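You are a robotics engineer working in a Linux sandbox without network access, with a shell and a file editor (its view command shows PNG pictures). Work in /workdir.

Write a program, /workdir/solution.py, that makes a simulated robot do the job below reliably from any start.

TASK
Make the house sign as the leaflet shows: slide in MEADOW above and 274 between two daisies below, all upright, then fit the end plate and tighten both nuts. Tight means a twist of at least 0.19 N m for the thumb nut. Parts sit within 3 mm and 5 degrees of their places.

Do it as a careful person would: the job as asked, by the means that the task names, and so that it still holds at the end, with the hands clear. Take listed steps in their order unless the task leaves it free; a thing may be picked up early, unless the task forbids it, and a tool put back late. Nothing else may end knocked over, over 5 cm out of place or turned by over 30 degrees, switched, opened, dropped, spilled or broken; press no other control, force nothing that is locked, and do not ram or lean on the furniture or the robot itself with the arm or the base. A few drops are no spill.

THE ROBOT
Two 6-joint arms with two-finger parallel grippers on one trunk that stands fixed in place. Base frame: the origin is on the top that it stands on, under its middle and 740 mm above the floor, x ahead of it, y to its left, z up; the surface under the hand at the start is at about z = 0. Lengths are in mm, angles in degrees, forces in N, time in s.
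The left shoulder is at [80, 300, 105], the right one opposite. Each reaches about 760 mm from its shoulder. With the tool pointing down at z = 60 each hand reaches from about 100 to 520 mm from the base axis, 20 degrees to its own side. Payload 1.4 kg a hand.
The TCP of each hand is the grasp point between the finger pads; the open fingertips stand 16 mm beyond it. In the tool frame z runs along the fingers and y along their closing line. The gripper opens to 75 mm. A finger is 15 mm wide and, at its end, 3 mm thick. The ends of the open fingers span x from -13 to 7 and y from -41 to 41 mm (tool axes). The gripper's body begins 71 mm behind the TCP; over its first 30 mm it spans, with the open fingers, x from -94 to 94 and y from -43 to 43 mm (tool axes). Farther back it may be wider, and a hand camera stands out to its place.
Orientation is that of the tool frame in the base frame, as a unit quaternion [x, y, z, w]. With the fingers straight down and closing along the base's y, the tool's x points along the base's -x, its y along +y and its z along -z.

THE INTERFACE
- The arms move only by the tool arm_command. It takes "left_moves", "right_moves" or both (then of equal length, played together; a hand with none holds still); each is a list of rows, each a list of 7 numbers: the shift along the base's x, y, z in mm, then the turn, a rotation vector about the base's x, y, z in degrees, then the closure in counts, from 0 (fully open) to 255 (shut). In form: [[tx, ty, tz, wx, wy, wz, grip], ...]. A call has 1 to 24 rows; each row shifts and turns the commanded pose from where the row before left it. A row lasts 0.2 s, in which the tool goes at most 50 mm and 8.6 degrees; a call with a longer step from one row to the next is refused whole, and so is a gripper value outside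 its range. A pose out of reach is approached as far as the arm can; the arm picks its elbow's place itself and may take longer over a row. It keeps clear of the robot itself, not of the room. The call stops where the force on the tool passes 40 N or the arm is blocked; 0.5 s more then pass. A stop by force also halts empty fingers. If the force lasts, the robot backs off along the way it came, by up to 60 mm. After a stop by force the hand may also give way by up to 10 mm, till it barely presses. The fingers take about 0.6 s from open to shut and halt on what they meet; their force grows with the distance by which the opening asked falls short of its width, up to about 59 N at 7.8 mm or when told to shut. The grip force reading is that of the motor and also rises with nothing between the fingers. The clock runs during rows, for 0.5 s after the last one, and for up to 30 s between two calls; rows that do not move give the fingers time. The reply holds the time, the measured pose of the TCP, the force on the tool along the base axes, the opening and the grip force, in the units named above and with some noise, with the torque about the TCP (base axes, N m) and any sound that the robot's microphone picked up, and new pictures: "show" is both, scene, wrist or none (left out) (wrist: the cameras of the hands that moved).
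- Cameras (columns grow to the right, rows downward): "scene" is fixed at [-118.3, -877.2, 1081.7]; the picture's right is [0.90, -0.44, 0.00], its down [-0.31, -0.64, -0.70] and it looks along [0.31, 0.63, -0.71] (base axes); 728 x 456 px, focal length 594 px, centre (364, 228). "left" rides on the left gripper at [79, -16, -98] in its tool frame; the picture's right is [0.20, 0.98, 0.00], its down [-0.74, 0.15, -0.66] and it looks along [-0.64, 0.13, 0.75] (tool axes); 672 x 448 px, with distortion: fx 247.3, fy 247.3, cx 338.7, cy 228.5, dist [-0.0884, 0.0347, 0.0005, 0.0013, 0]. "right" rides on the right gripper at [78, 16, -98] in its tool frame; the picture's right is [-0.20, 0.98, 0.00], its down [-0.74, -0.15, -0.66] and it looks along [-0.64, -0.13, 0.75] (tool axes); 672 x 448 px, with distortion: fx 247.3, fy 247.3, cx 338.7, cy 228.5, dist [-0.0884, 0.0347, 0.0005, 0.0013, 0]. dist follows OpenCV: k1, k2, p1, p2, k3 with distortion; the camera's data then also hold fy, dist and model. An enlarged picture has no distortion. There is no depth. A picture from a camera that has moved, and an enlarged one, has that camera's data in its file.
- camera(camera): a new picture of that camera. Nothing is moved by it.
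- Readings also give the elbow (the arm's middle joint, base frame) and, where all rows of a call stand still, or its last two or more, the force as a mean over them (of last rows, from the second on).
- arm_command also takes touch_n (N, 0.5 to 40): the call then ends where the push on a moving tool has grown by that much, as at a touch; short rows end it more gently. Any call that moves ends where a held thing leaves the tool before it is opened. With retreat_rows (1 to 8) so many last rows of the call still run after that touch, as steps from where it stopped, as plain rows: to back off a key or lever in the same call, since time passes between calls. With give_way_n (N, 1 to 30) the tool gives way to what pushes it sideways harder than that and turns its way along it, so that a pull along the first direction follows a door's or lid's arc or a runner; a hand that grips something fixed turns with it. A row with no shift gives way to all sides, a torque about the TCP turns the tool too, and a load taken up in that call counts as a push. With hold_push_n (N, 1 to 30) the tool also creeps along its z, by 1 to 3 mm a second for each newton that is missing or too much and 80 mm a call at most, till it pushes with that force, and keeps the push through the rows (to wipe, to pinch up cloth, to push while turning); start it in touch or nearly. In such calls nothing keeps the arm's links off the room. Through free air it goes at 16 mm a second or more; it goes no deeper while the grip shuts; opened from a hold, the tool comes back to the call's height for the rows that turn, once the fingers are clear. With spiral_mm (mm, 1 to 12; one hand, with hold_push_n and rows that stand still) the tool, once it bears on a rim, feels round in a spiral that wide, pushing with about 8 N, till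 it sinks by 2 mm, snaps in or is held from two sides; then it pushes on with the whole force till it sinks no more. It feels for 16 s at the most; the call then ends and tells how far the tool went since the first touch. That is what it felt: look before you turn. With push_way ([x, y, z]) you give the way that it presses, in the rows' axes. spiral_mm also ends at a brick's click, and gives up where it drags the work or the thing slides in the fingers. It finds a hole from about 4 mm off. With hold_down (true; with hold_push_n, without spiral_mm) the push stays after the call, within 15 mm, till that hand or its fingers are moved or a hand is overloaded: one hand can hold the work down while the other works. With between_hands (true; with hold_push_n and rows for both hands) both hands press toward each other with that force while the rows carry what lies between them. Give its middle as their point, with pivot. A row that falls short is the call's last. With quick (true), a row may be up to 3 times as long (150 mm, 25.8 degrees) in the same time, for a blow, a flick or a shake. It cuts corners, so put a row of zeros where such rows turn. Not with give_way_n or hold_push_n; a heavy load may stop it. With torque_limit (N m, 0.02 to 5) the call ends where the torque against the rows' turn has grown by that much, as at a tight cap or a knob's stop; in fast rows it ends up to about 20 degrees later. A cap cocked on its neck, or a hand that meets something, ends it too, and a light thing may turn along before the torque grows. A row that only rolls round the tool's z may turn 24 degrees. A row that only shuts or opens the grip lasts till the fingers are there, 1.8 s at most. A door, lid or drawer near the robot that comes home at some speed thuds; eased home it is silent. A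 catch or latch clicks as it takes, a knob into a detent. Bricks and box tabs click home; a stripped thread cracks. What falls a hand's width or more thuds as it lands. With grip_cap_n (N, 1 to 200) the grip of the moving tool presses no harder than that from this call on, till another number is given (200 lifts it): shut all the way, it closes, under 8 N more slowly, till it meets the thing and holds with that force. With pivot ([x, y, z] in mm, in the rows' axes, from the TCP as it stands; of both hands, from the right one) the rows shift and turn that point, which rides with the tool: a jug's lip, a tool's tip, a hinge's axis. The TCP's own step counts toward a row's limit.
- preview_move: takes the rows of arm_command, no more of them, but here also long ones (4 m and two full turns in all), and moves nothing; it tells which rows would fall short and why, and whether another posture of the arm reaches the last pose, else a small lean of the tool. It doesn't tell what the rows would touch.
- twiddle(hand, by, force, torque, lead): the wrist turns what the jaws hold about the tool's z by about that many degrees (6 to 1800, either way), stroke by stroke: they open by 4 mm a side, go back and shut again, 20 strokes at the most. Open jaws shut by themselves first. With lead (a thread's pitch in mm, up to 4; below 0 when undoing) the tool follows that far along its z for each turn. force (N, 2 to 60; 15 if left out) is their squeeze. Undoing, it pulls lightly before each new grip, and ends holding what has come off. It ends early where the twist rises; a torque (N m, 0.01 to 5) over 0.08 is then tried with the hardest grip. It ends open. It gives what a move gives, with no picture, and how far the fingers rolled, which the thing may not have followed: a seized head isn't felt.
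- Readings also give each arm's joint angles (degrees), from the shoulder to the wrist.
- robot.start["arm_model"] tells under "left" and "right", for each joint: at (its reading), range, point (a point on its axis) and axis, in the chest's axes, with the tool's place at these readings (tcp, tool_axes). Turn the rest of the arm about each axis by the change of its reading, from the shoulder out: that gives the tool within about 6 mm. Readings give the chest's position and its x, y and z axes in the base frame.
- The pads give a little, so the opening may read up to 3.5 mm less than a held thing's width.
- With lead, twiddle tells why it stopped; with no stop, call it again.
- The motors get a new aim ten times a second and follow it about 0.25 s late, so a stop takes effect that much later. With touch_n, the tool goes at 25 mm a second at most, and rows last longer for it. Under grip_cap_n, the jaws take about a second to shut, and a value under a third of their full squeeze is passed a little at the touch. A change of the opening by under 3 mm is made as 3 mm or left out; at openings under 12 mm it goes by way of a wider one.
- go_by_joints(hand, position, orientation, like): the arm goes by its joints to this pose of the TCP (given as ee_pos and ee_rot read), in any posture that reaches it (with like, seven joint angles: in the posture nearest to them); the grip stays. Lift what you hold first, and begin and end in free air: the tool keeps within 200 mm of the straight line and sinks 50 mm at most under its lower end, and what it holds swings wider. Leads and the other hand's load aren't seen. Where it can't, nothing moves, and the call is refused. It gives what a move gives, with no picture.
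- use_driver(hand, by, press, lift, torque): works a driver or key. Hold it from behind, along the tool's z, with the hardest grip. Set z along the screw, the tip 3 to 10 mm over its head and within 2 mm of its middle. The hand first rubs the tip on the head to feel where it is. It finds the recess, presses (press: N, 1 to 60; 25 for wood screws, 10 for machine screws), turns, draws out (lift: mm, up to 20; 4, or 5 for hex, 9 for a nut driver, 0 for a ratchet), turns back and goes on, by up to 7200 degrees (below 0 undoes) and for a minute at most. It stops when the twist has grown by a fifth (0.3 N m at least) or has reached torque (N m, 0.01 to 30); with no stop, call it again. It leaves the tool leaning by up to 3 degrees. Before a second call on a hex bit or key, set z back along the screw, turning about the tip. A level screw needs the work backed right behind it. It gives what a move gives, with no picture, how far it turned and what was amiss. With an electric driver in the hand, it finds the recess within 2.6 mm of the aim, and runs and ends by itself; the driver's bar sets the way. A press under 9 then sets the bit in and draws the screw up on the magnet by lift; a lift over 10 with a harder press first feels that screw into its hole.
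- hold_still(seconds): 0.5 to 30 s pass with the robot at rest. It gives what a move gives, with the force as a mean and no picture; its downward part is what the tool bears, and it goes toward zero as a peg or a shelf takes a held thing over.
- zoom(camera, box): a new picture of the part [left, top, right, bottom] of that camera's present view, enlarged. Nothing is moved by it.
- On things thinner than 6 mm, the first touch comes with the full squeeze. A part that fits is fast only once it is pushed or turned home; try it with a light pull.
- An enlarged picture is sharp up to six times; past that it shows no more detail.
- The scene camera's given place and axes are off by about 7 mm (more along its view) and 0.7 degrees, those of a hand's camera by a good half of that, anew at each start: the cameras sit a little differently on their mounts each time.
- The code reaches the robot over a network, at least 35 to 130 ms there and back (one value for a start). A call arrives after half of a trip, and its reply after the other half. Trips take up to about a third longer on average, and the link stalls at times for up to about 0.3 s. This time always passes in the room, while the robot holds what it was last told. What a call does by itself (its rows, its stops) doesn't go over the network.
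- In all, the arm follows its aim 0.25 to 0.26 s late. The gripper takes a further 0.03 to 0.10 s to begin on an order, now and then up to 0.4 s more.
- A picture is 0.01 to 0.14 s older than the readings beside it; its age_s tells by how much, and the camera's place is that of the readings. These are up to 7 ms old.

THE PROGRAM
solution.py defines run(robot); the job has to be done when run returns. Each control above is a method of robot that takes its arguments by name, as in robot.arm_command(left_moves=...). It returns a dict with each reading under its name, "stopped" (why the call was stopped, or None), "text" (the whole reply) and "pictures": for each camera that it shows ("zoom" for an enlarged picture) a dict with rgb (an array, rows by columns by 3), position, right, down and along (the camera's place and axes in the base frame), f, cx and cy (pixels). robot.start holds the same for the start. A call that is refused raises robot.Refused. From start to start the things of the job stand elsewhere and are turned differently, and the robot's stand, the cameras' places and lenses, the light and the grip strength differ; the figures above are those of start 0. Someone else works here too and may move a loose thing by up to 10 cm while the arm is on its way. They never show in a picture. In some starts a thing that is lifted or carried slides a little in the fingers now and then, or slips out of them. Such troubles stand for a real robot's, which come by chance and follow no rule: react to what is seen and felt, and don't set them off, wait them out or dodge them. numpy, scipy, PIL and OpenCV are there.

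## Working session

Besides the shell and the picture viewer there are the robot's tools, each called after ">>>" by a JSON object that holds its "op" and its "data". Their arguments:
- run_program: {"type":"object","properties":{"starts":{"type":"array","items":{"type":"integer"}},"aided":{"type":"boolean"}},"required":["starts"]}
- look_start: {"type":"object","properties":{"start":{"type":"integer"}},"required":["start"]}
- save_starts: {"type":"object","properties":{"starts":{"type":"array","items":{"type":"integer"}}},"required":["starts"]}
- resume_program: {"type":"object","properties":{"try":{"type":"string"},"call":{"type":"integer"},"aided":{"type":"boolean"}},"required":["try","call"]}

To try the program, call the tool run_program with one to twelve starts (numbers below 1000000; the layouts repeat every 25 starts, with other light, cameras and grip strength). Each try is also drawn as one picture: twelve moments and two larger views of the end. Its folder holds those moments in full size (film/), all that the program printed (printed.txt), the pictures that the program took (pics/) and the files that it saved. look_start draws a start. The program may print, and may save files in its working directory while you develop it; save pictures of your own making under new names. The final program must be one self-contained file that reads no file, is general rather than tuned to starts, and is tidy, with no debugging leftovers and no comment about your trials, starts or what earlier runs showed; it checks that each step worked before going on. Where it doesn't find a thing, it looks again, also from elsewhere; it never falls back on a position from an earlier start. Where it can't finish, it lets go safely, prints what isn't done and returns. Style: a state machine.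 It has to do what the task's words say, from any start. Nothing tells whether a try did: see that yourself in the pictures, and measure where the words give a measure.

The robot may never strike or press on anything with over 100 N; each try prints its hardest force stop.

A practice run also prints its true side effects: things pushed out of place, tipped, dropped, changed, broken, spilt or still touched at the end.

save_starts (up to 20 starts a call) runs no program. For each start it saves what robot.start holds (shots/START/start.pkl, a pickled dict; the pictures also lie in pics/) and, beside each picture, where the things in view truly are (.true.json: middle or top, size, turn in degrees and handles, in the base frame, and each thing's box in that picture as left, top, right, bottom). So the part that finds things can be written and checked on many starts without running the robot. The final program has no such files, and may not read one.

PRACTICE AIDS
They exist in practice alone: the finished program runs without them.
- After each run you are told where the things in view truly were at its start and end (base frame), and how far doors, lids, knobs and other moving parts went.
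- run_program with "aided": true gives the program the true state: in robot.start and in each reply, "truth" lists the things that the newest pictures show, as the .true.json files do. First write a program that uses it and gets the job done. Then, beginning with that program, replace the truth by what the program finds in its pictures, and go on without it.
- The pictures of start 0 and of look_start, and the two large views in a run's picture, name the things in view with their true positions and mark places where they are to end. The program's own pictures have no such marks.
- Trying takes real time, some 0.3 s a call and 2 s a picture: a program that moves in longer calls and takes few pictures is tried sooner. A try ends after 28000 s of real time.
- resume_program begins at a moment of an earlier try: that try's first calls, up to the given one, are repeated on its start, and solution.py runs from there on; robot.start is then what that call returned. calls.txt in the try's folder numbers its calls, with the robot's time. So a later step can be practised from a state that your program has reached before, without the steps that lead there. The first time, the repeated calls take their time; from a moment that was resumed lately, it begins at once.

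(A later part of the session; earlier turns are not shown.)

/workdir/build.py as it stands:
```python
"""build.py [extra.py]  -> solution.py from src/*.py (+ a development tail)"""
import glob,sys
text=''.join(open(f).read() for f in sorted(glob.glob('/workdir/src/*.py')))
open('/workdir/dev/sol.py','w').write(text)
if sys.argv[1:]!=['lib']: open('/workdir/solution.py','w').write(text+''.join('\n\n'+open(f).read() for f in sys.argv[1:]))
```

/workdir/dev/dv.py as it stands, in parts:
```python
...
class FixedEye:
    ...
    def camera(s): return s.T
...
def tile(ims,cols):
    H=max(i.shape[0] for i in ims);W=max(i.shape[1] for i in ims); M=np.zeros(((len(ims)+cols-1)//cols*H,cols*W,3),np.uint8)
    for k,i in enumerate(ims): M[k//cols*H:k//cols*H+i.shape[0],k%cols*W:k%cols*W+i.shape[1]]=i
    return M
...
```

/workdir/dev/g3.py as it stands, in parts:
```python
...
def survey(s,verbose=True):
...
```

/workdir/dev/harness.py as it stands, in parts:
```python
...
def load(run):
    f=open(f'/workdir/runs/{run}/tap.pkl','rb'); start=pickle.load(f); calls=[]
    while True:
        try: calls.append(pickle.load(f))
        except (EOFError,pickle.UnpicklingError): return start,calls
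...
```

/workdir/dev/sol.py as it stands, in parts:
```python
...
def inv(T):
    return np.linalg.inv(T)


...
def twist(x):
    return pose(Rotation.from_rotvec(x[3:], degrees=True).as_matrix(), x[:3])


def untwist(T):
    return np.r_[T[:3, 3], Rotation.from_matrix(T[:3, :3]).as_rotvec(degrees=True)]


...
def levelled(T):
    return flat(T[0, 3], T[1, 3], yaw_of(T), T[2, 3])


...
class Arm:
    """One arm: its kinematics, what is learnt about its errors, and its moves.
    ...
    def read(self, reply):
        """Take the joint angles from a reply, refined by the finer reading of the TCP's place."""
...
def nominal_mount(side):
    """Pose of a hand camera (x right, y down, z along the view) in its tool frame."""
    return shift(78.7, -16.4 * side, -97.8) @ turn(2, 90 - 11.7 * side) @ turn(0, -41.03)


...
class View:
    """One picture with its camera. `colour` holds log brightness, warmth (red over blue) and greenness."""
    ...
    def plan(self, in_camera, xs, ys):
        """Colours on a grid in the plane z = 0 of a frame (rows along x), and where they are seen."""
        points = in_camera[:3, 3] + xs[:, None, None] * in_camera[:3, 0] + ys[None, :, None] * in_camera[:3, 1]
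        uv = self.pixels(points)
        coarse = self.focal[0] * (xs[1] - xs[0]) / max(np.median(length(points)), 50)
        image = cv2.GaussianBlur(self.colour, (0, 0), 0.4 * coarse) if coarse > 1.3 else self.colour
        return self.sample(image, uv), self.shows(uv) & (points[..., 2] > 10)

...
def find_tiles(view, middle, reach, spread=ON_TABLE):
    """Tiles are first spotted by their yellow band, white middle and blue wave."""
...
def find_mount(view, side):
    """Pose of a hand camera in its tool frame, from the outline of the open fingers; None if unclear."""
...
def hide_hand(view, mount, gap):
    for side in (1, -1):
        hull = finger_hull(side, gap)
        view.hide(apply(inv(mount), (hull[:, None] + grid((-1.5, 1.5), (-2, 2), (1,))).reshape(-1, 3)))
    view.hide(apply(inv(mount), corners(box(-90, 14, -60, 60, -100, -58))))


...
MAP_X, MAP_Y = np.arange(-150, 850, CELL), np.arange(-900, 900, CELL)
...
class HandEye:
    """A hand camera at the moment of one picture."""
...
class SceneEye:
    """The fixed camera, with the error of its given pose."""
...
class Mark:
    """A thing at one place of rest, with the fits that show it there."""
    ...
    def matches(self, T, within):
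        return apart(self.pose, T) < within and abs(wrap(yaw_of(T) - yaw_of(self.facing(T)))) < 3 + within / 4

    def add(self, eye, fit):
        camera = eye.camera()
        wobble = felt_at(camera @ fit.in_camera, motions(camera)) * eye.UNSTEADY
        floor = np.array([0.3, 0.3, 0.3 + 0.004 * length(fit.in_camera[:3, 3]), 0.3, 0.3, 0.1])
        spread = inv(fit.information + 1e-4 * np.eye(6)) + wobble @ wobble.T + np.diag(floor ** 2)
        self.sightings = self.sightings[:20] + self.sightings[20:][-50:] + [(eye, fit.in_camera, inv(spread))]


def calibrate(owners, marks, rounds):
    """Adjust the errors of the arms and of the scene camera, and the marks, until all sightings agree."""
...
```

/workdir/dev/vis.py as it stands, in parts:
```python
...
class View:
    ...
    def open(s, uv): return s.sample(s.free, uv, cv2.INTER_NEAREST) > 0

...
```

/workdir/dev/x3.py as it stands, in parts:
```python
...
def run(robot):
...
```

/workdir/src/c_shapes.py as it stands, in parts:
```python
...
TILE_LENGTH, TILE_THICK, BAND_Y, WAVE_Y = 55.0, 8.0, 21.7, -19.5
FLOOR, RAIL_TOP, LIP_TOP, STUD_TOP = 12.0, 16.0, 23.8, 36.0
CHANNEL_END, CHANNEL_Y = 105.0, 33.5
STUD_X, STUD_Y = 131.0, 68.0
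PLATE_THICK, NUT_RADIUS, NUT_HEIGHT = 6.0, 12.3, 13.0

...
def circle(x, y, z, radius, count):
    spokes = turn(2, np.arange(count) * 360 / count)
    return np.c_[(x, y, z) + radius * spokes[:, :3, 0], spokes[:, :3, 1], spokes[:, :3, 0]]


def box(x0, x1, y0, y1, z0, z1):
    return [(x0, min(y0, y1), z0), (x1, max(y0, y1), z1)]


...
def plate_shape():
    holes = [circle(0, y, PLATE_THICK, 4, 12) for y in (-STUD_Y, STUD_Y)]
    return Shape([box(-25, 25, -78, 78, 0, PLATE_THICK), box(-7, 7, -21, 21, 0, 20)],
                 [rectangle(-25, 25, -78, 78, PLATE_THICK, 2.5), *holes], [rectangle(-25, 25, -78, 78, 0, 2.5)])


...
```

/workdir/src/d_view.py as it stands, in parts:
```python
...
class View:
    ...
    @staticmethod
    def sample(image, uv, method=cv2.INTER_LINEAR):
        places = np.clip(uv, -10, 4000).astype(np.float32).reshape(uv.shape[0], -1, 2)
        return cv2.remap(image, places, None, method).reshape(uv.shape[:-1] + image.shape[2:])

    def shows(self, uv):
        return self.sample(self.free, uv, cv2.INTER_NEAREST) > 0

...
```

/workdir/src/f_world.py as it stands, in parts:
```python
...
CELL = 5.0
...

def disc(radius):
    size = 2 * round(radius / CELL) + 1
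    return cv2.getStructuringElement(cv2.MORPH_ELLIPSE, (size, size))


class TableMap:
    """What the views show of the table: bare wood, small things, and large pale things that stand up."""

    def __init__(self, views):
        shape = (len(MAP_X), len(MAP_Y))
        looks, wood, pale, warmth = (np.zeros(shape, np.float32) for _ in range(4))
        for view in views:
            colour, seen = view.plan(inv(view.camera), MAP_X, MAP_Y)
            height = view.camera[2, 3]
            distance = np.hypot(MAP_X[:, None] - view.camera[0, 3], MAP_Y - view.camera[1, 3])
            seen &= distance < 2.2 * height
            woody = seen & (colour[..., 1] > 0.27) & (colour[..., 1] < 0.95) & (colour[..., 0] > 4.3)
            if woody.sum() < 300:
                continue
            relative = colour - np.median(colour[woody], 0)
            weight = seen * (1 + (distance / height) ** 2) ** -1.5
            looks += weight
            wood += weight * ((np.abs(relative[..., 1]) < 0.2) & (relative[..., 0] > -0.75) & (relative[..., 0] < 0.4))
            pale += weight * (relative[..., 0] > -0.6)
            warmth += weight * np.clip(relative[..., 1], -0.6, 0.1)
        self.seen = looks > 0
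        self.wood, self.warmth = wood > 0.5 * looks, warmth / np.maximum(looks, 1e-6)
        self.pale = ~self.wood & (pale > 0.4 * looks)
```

```bash
cd /workdir && python - <<'E'
import re
s=open('src/c_shapes.py').read()
s=s.replace('FLOOR, RAIL_TOP, LIP_TOP, STUD_TOP = 12.0, 16.0, 23.8, 36.0','FLOOR, RAIL_TOP, LIP_TOP, STUD_TOP = 12.0, 16.0, 24.0, 36.5')
s=s.replace('STUD_X, STUD_Y = 131.0, 68.0','STUD_X, STUD_Y = 131.0, 67.5').replace('PLATE_THICK, NUT_RADIUS, NUT_HEIGHT = 6.0','PLATE_THICK, NUT_RADIUS, NUT_HEIGHT = 8.0')
s=s.replace('circle(0, y, PLATE_THICK, 4, 12)','circle(0, y, PLATE_THICK, 3.75, 12)').replace('box(-7, 7, -21, 21, 0, 20)','box(-7, 7, -22, 22, 0, 20)')
open('src/c_shapes.py','w').write(s)
E
python build.py lib; cat > dev/g6.py <<'E'
from dv import *
import os
def views_of(run):
    D=pickle.load(open(f'/workdir/runs/{run}/survey.pkl','rb')); L=D['log']
    class R: start=D['start']
    arms={h:Arm(R,h) for h in('left','right')}; scene=SceneEye(R.start['pictures']['scene']); owners=[*arms.values(),scene]
    for h,a in arms.items():
        Ms=[find_mount(View(e['pic'],None),a.side) for e in L if e['cam']==h and not e['box']]
        a.mount=nominal_mount(a.side)@twist(np.median([untwist(inv(nominal_mount(a.side))@M) for M in Ms if M is not None],0))
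    marks=[];views=[]; cache=f'/workdir/tmp/cal_{run}.pkl'; have=os.path.exists(cache)
    for e in L:
        if e['cam']=='scene': eye=scene
        else: a=arms[e['cam']]; a.q=e['q']; eye=HandEye(a)
        v=View(e['pic'],eye); v.rgb=e['pic']['rgb']; views.append(v); v.box=e['box']; v.cam=e['cam']
        if eye is not scene: hide_hand(v,a.mount,75)
        if not e['box'] or have: continue
        for lab,f in find_tiles(v,(350,0),(480,880),(10,10,25,3,3,8)):
            T=v.camera@f.in_camera; m=[m for m in marks if m.label==lab and m.matches(T,50)]
            if not m: m=[Mark(lab,T)]; marks+=m
            m[0].add(eye,f)
        calibrate(owners,marks,2)
    if not have:
        calibrate(owners,marks,6); pickle.dump(([o.error for o in owners],[(m.label,m.pose,len(m.sightings)) for m in marks]),open(cache,'wb'))
    E,M=pickle.load(open(cache,'rb'))
    for o,e in zip(owners,E): o.error=e
    return views,M,owners
RUNS=['013_start0','013_start4','013_start7','013_start12','013_start37','013_start20','012_start1','012_start10']
if __name__=='__main__':
    ims=[]
    for r in RUNS:
        views,M,owners=views_of(r); print(r,' '.join(f'{l}:{n}' for l,p,n in sorted(M,key=lambda m:m[0])))
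        S=[];W=[]
        for v in views:
            if v.box: continue
            c,seen=v.plan(inv(v.camera),MAP_X,MAP_Y); d=np.hypot(MAP_X[:,None]-v.camera[0,3],MAP_Y-v.camera[1,3])/v.camera[2,3]
            seen&=d<2.4; S.append(c); W.append(seen*(1+d*d)**-1.5)
        S=np.array(S);W=np.array(W); m=(S*W[...,None]).sum(0)/np.maximum(W.sum(0),1e-6)[...,None]
        L,w,g=m[...,0],m[...,1],m[...,2]; rb=L-g/3
        ims.append(np.clip(np.exp(np.dstack([rb-w/2,rb+g,rb+w/2]))-12,0,255).astype(np.uint8)[::-1,::-1])
    cv2.imwrite('/workdir/tmp/a.png',cv2.resize(tile(ims,2),None,fx=2,fy=2))
E
cd dev && time python g6.py
```

```text
013_start0 2:3 4:4 5:5 7:4 A:4 D:3 E:6 M:7 O:3 W:4 daisy:4 daisy:4
013_start4 2:6 4:8 5:1 5:1 7:2 A:1 A:1 D:5 E:2 M:3 O:4 W:10 daisy:3 daisy:4
013_start7 2:5 4:2 5:2 7:4 A:4 D:3 E:7 M:5 O:1 W:4 daisy:6 daisy:3
013_start12 2:3 4:4 5:2 7:2 A:3 D:8 E:5 M:7 O:3 W:4 daisy:6 daisy:3
013_start37 2:4 4:3 5:2 7:1 A:3 D:10 E:5 M:7 O:2 W:5 daisy:7 daisy:4
013_start20 2:4 4:2 5:2 7:5 A:4 D:3 E:1 M:7 O:5 W:8 daisy:7 daisy:4
012_start1 2:7 4:4 5:5 7:5 A:4 D:4 E:3 M:3 O:3 W:5 daisy:5 daisy:8
012_start10 2:4 4:4 5:4 7:2 A:5 D:7 E:3 M:7 O:1 W:3 daisy:6 daisy:4
real	4m12.813s
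user	6m6.108s
sys	0m1.219s
```

View /workdir/tmp/a.png

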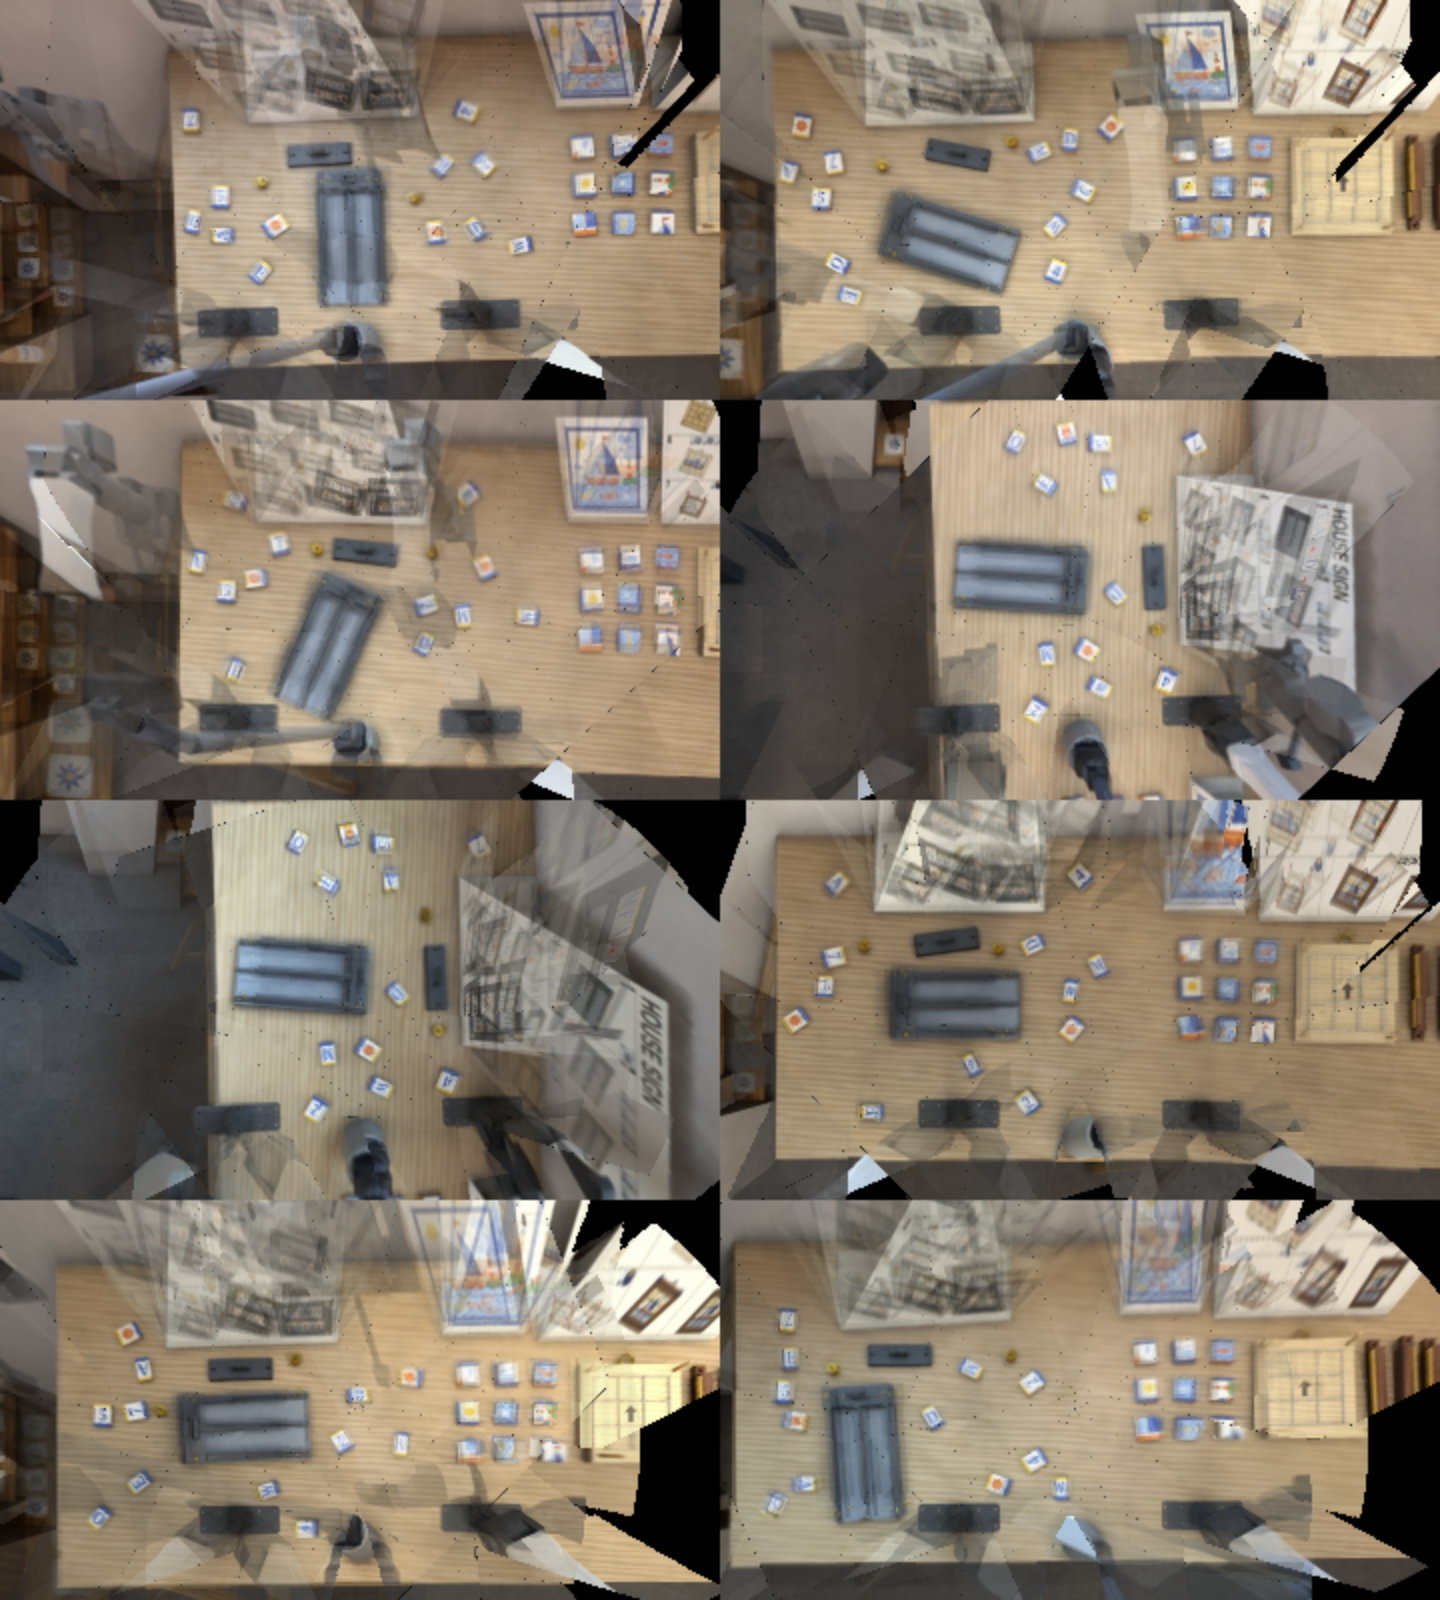

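```bash
cd /workdir && python - <<'E'
s=open('src/d_view.py').read()
s=s.replace('''    def sample(image, uv, method=cv2.INTER_LINEAR):
        places = np.clip(uv, -10, 4000).astype(np.float32).reshape(uv.shape[0], -1, 2)
        return cv2.remap(image, places, None, method).reshape(uv.shape[:-1] + image.shape[2:])
''','''    def sample(image, uv, method=cv2.INTER_LINEAR, border=cv2.BORDER_REPLICATE):
        places = np.clip(uv, -10, 4000).astype(np.float32).reshape(uv.shape[0], -1, 2)
        return cv2.remap(image, places, None, method, borderMode=border).reshape(uv.shape[:-1] + image.shape[2:])
''').replace('self.sample(self.free, uv, cv2.INTER_NEAREST) > 0','self.sample(self.free, uv, cv2.INTER_NEAREST, cv2.BORDER_CONSTANT) > 0')
open('src/d_view.py','w').write(s)
E
python build.py lib; cat > dev/g7.py <<'E'
from g6 import *
ims=[]
for r in RUNS[:6]:
    views,M,owners=views_of(r); S=[];W=[]
    near=np.min([np.hypot(MAP_X[:,None]-p[0,3],MAP_Y-p[1,3]) for l,p,n in M],0); ring=(near>40)&(near<75)
    for v in views:
        c,seen=v.plan(inv(v.camera),MAP_X,MAP_Y); d=np.hypot(MAP_X[:,None]-v.camera[0,3],MAP_Y-v.camera[1,3])/v.camera[2,3]
        seen&=d<2.4; y=c[...,2]+c[...,1]/2
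        if (seen&ring).sum()<150: continue
        S.append(y-np.quantile(y[seen&ring],.6)); W.append(seen*(1+d*d)**-1.5)
    S=np.array(S);W=np.array(W); tot=np.maximum(W.sum(0),1e-6)
    e=W*np.exp(np.clip(S,-.4,0)/.07); m=(S*e).sum(0)/np.maximum(e.sum(0),1e-9); m[W.sum(0)==0]=-1
    ims+=[np.dstack([np.clip(170+500*m,0,255).astype(np.uint8)]*3)[::-1,::-1], np.dstack([(cv2.medianBlur(m.astype(np.float32),3)>t).astype(np.uint8)*255 for t in(-.08,-.11,-.14)])[::-1,::-1]]
cv2.imwrite('/workdir/tmp/a.png',cv2.resize(tile(ims,4),None,fx=1.35,fy=1.35))
E
cd dev && time python g7.py
```

```text
real	0m13.861s
user	0m12.838s
sys	0m1.274s
```

View /workdir/tmp/a.png

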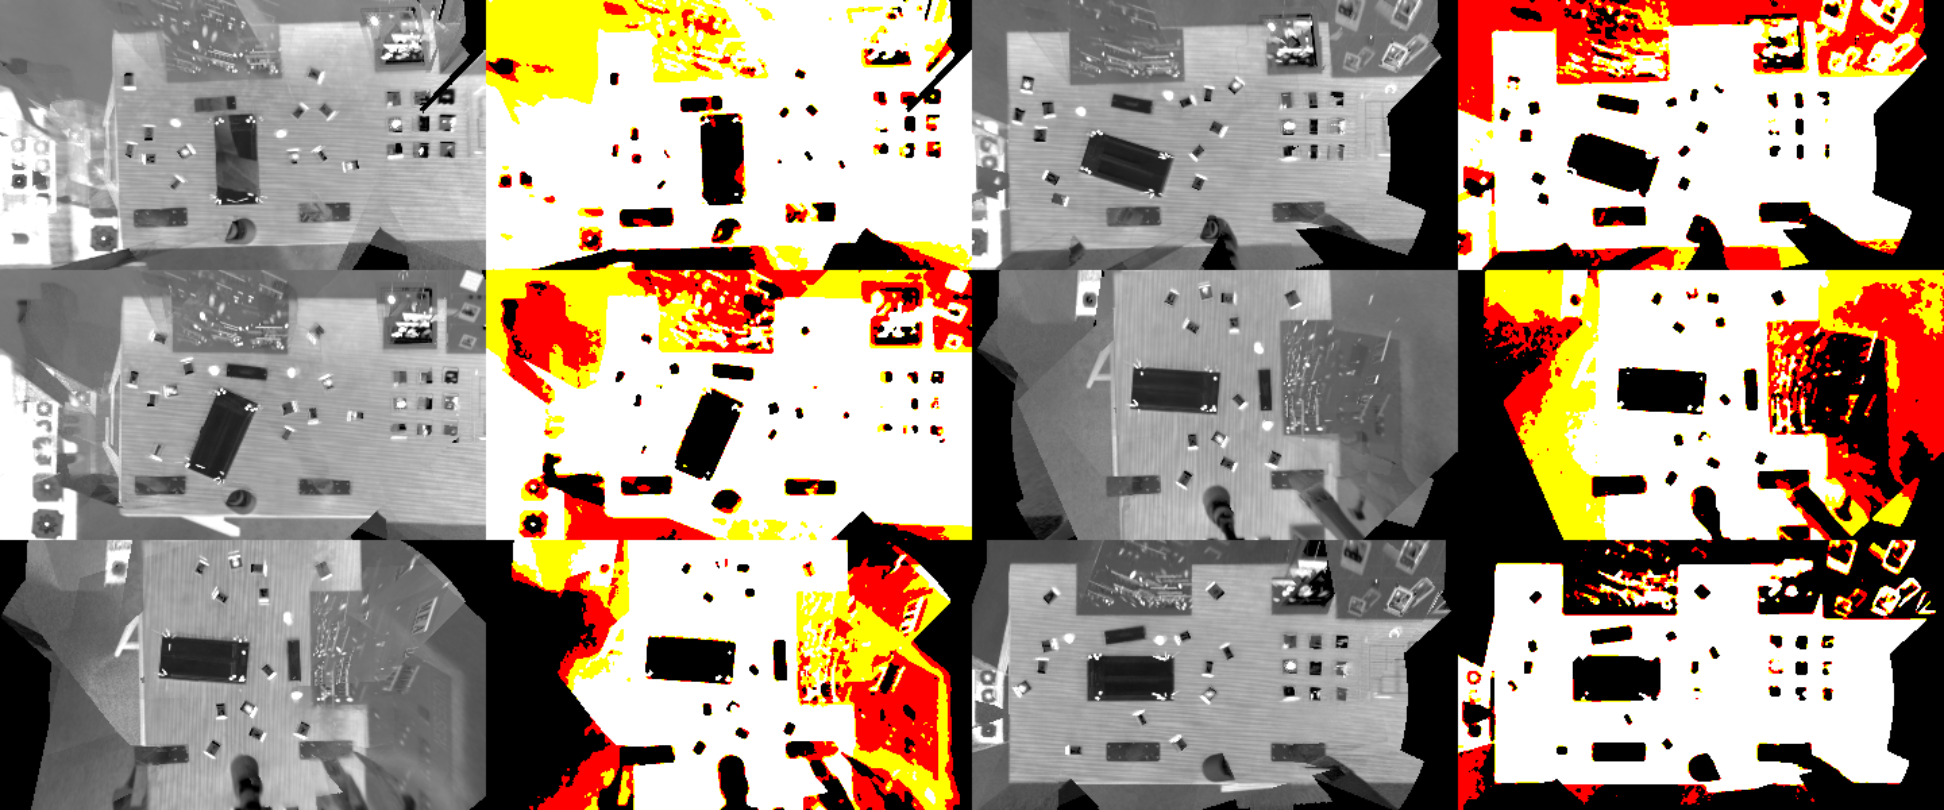

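```bash
cd /workdir && python - <<'E'
s=open('src/f_world.py').read()
i=s.index('def disc(radius):')
s=s[:i]+'''def disc(radius):
    size = 2 * round(radius / CELL) + 1
    return cv2.getStructuringElement(cv2.MORPH_ELLIPSE, (size, size))


def distance_to(mask):
    return CELL * cv2.distanceTransform(np.uint8(~mask), cv2.DIST_L2, cv2.DIST_MASK_PRECISE)


def cells(points):
    """Map indices of points."""
    return tuple(np.clip(np.round((points[..., k] - axis[0]) / CELL), 0, len(axis) - 1).astype(int)
                 for k, axis in enumerate((MAP_X, MAP_Y)))


def footprint(T, half):
    local = (np.dstack(np.meshgrid(MAP_X, MAP_Y, indexing="ij")) - T[:2, 3]) @ levelled(T)[:2, :2]
    return (np.abs(local) < half).all(-1)


class Mosaic:
    """The table from above, put together from views. Colours count from those of the wood around the tiles."""

    def __init__(self, views, tiles):
        around = np.any([footprint(tile.pose, 70) for tile in tiles], 0)
        around &= ~np.any([footprint(tile.pose, 40) for tile in tiles], 0)
        looks, warmth, wood = (np.zeros(around.shape, np.float32) for _ in range(3))
        for view in views:
            colour, seen = view.plan(inv(view.camera), MAP_X, MAP_Y)
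            slant = np.hypot(MAP_X[:, None] - view.camera[0, 3], MAP_Y - view.camera[1, 3]) / view.camera[2, 3]
            seen &= slant < 2.4
            if (seen & around).sum() > 150:
                colour[..., 2] += colour[..., 1] / 2
                bright, warm, yellow = np.moveaxis(colour - np.median(colour[seen & around], 0), 2, 0)
                weight = seen * (1 + slant ** 2) ** -1.5
                looks += weight
                warmth += weight * np.clip(warm, -0.6, 0.6)
                wood += weight * ((np.abs(yellow - 0.05) < 0.125) & (bright > -0.7) & (bright < 0.45))
        self.seen, self.warmth = looks > 0, warmth / np.maximum(looks, 1e-6)
        self.wood = cv2.medianBlur(np.uint8(wood > 0.35 * looks), 3) > 0
'''
open('src/f_world.py','w').write(s)
E
python build.py lib; cat > dev/g7.py <<'E'
from g6 import *
ims=[]
for r in RUNS:
    views,M,owners=views_of(r)
    m=Mosaic(views,[Mark(l,p) for l,p,n in M])
    big=cv2.morphologyEx(cv2.morphologyEx(np.uint8(~m.wood),cv2.MORPH_CLOSE,disc(8)),cv2.MORPH_OPEN,disc(50))
    ims+=[np.dstack([np.clip(150+250*m.warmth,0,255).astype(np.uint8)]*3)[::-1,::-1], np.dstack([m.wood*255,m.wood*255,np.maximum(m.wood,big)*255]).astype(np.uint8)[::-1,::-1]]
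cv2.imwrite('/workdir/tmp/a.png',cv2.resize(tile(ims,4),None,fx=1.25,fy=1.25))
E
cd dev && time python g7.py
```

```text
real	0m17.143s
user	0m16.340s
sys	0m1.140s
```

View /workdir/tmp/a.png

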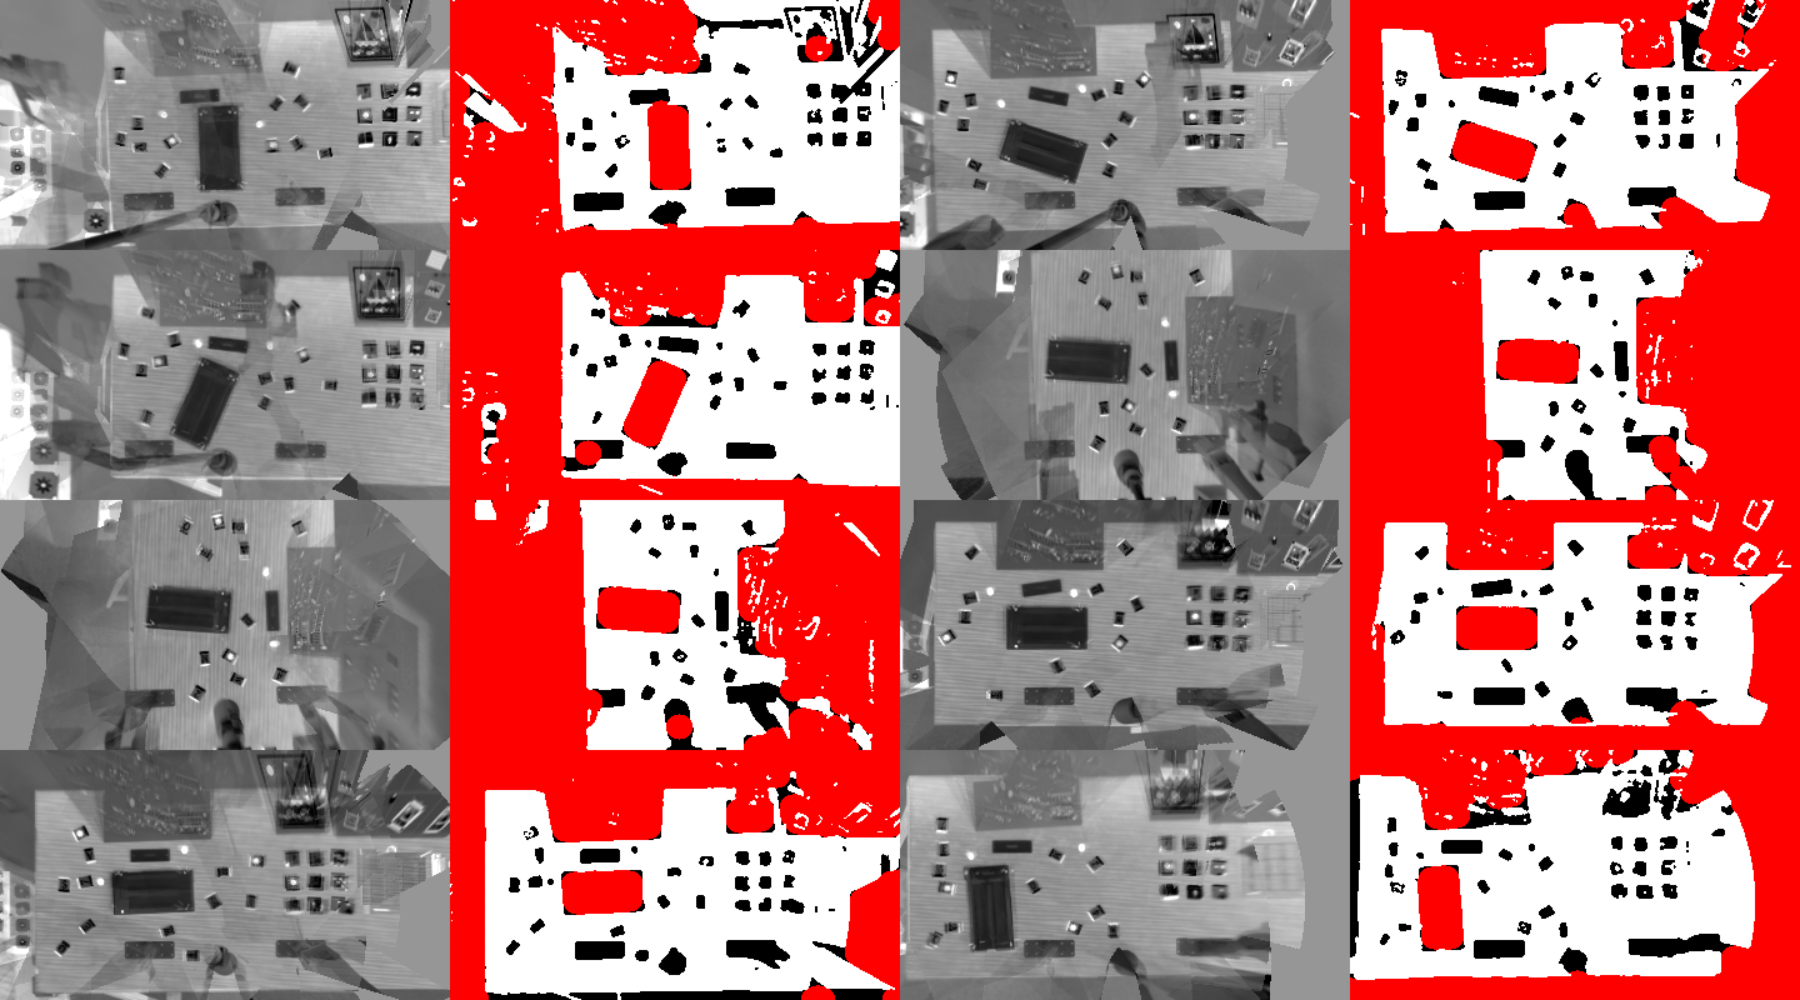

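```bash
cd /workdir && python - <<'E'
import pickle
D=pickle.load(open('runs/013_start0/survey.pkl','rb'))
print({k:(v if k!='rgb' else v.shape) for k,v in D['log'][6]['pic'].items()})
E
ls runs/010_start13 runs/011_start13; grep -m3 -n "zoom\|camera" runs/013_start0/calls.txt; tail -5 runs/013_start0/calls.txt | cut -c1-200; ls runs/013_start0 runs/013_start0/pics | head -30; cat > /tmp/p.py <<'E'
import sys; sys.path.insert(0,'/workdir/dev')
from g6 import *
import cProfile,pstats
views,M,owners=views_of('013_start7')
cProfile.run('for v in views[6:14]: find_tiles(v,(350,0),(480,880),(10,10,25,3,3,8))','/tmp/prof')
pstats.Stats('/tmp/prof').sort_stats('cumtime').print_stats(12)
E
python /tmp/p.py | tail -20 | cut -c1-140
```

```text
{'position': array([272.8,  70.4, 315.3]), 'right': array([ 0.5221, -0.8315,  0.1898]), 'down': array([-0.6839, -0.2752,  0.6757]), 'along': array([-0.5096, -0.4826, -0.7123]), 'f': 435.0, 'cx': 627.1, 'cy': 427.0, 'age_s': 0.044, 'rgb': (448, 672, 3)}
runs/010_start13:
calls.txt
film
film.png
log.txt
pics
printed.txt
solution.py
tap.pkl
tap.txt

runs/011_start13:
calls.txt
film
film.png
log.txt
pics
printed.txt
solution.py
tap.pkl
tap.txt
5:5 4.8 s camera
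6:6 4.8 s zoom
7:7 4.9 s zoom
64 66.9 s camera
65 67.0 s zoom
66 67.0 s zoom
67 72.4 s arm_command
68 73.2 s arm_command
runs/013_start0:
calls.txt
film
film.png
pics
printed.txt
solution.py
survey.pkl

runs/013_start0/pics:
000_left.json
000_left.png
000_right.json
000_right.png
000_scene.json
000_scene.png
005_scene.json
005_scene.png
006_zoom.json
006_zoom.png
007_zoom.json
007_zoom.png
008_zoom.json
008_zoom.png
009_zoom.json
009_zoom.png
012_left.json
012_left.png
013_zoom.json
013_zoom.png
         673713 function calls in 9.343 seconds

   Ordered by: cumulative time
   List reduced from 209 to 12 due to restriction <12>

   ncalls  tottime  percall  cumtime  percall filename:lineno(function)
        1    0.000    0.000    9.343    9.343 {built-in method builtins.exec}
        1    0.001    0.001    9.343    9.343 <string>:1(<module>)
        8    0.065    0.008    9.342    1.168 /workdir/dev/sol.py:673(find_tiles)
      960    0.007    0.000    5.272    0.005 /workdir/dev/sol.py:681(part)
      960    0.216    0.000    5.114    0.005 /workdir/dev/sol.py:610(region_mean)
     1920    4.857    0.003    4.857    0.003 {filter2D}
      185    0.020    0.000    3.724    0.020 /workdir/dev/sol.py:655(read_tile)
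      355    0.295    0.001    2.550    0.007 /workdir/dev/sol.py:637(match_face)
       84    0.108    0.001    1.068    0.013 /workdir/dev/sol.py:528(fit)
      361    0.926    0.003    0.926    0.003 {GaussianBlur}
     6747    0.729    0.000    0.809    0.000 /workdir/dev/sol.py:469(pixels)
     1396    0.070    0.000    0.339    0.000 /workdir/dev/sol.py:591(unit)
```

```bash
cd /workdir && python - <<'E'
import sys; sys.path.insert(0,'dev')
from harness import load
import pickle
s,c=load('011_start13')
print(set(n for n,k,r in c)); 
for n,k,r in c:
    if n in('camera','zoom'): print(n,r.keys()); break
print(c[3][2].keys()); print(c[3][2]['text'])
D=pickle.load(open('runs/006_start13/log.pkl','rb')); print(D['log'][1].keys())
E
cat dev/x1.py | head -30; cat runs/013_start0/pics/013_zoom.json | head -c 600
```

```text
{'go_by_joints', 'arm_command'}
dict_keys(['stopped', 'text', 'time_s', 'left_ee_pos', 'left_ee_rot', 'left_wrist_force', 'left_moment', 'left_finger_gap', 'left_grasp_force', 'left_joint angles', 'left_elbow', 'right_ee_pos', 'right_ee_rot', 'right_wrist_force', 'right_moment', 'right_finger_gap', 'right_grasp_force', 'right_joint angles', 'right_elbow', "left joints allow a turn about the tool's z of", 'chest position', 'chest axes', 'pictures'])
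time_s: 4.8
left_ee_pos: [313.9, 182.5, 138.6]
left_ee_rot: [-0.146, 0.989, -0.03, 0.001]
left_wrist_force: [-2.1, 0.6, 0.2]
left_moment: [-0.01, -0.01, 0.01]
left_finger_gap: 74.9
left_grasp_force: 0.0
left_joint angles: [17.9, 7.7, 0.0, 93.5, 77.2, 87.0, 34.8]
left_elbow: [112.9, 283.0, 367.2]
right_ee_pos: [396.6, -296.0, 121.0]
right_ee_rot: [0.004, 1.0, 0.003, -0.016]
right_wrist_force: [-0.6, -0.3, 0.5]
right_moment: [-0.03, -0.02, -0.01]
right_finger_gap: 74.9
right_grasp_force: 0.0
right_joint angles: [0.4, 26.3, 0.0, 73.4, 82.2, 89.7, 0.9]
right_elbow: [197.0, -298.9, 342.0]
left joints allow a turn about the tool's z of: [160.0, -80.0]
chest position: [0.0, -0.1, 105.0]
chest axes: [[1.0, 0.0, 0.0], [0.0, 1.0, 0.0], [0.0, 0.0, 1.0]]
dict_keys(['tag', 'cam', 'pic', 'read', 'reply'])
import sys; sys.path.insert(0,'/workdir/dev')
from harness import Tap
def run(robot):
    np.set_printoptions(precision=2,suppress=True,linewidth=160)
    robot=Tap(robot); out=open('log.txt','w')
    L,R=Arm(robot,'left'),Arm(robot,'right')
    for a in (R,L):
        print('start lag',a.angles(a.command)-a.q,file=out)
        a.regain_step(); print(a.reply['text'],'\nlag',a.angles(a.command)-a.q,file=out)
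        a.follow(a.sweep(np.array([0,-35,75,85,0,0.]))); print('lag',a.angles(a.command)-a.q,file=out)
    a=L; rng=np.random.default_rng(0); k=0
    while k<14:
        r,az=rng.uniform(180,440),rng.uniform(-60,30)
        T=shift(60+r*np.cos(np.radians(az)),300+r*np.sin(np.radians(az)),100)@upright(az+rng.uniform(-100,100),0)
        q=a.solve(T); lo=shift(z=-30)@T
        if np.isnan(q).any() or np.isnan(a.solve(lo)).any(): continue
        k+=1
        if k==7: a.lose_step(); a.regain_step(); print('regain lag',a.angles(a.command)-a.q,file=out)
        a.follow(a.sweep(q)); print(k,'sweep',a.q-q,*a.miss(T),file=out)
        for g,n in ((T,2),(lo,3),(shift(1,-1,0)@lo,2),(shift(1,-1,-7)@lo,1)):
            for i in range(n):
                a.follow(a.straight(g)); print('      ',i,a.q-a.solve(g),*a.miss(g),file=out)
        a.follow(a.straight(T))
    print(a.drag,file=out)
{"position": [272.8, 70.4, 315.3], "right": [0.5221, -0.8315, 0.1898], "down": [-0.6839, -0.2752, 0.6757], "along": [-0.5096, -0.4826, -0.7123], "f": 435.0, "cx": 627.1, "cy": 427.0, "age_s": 0.044}
```

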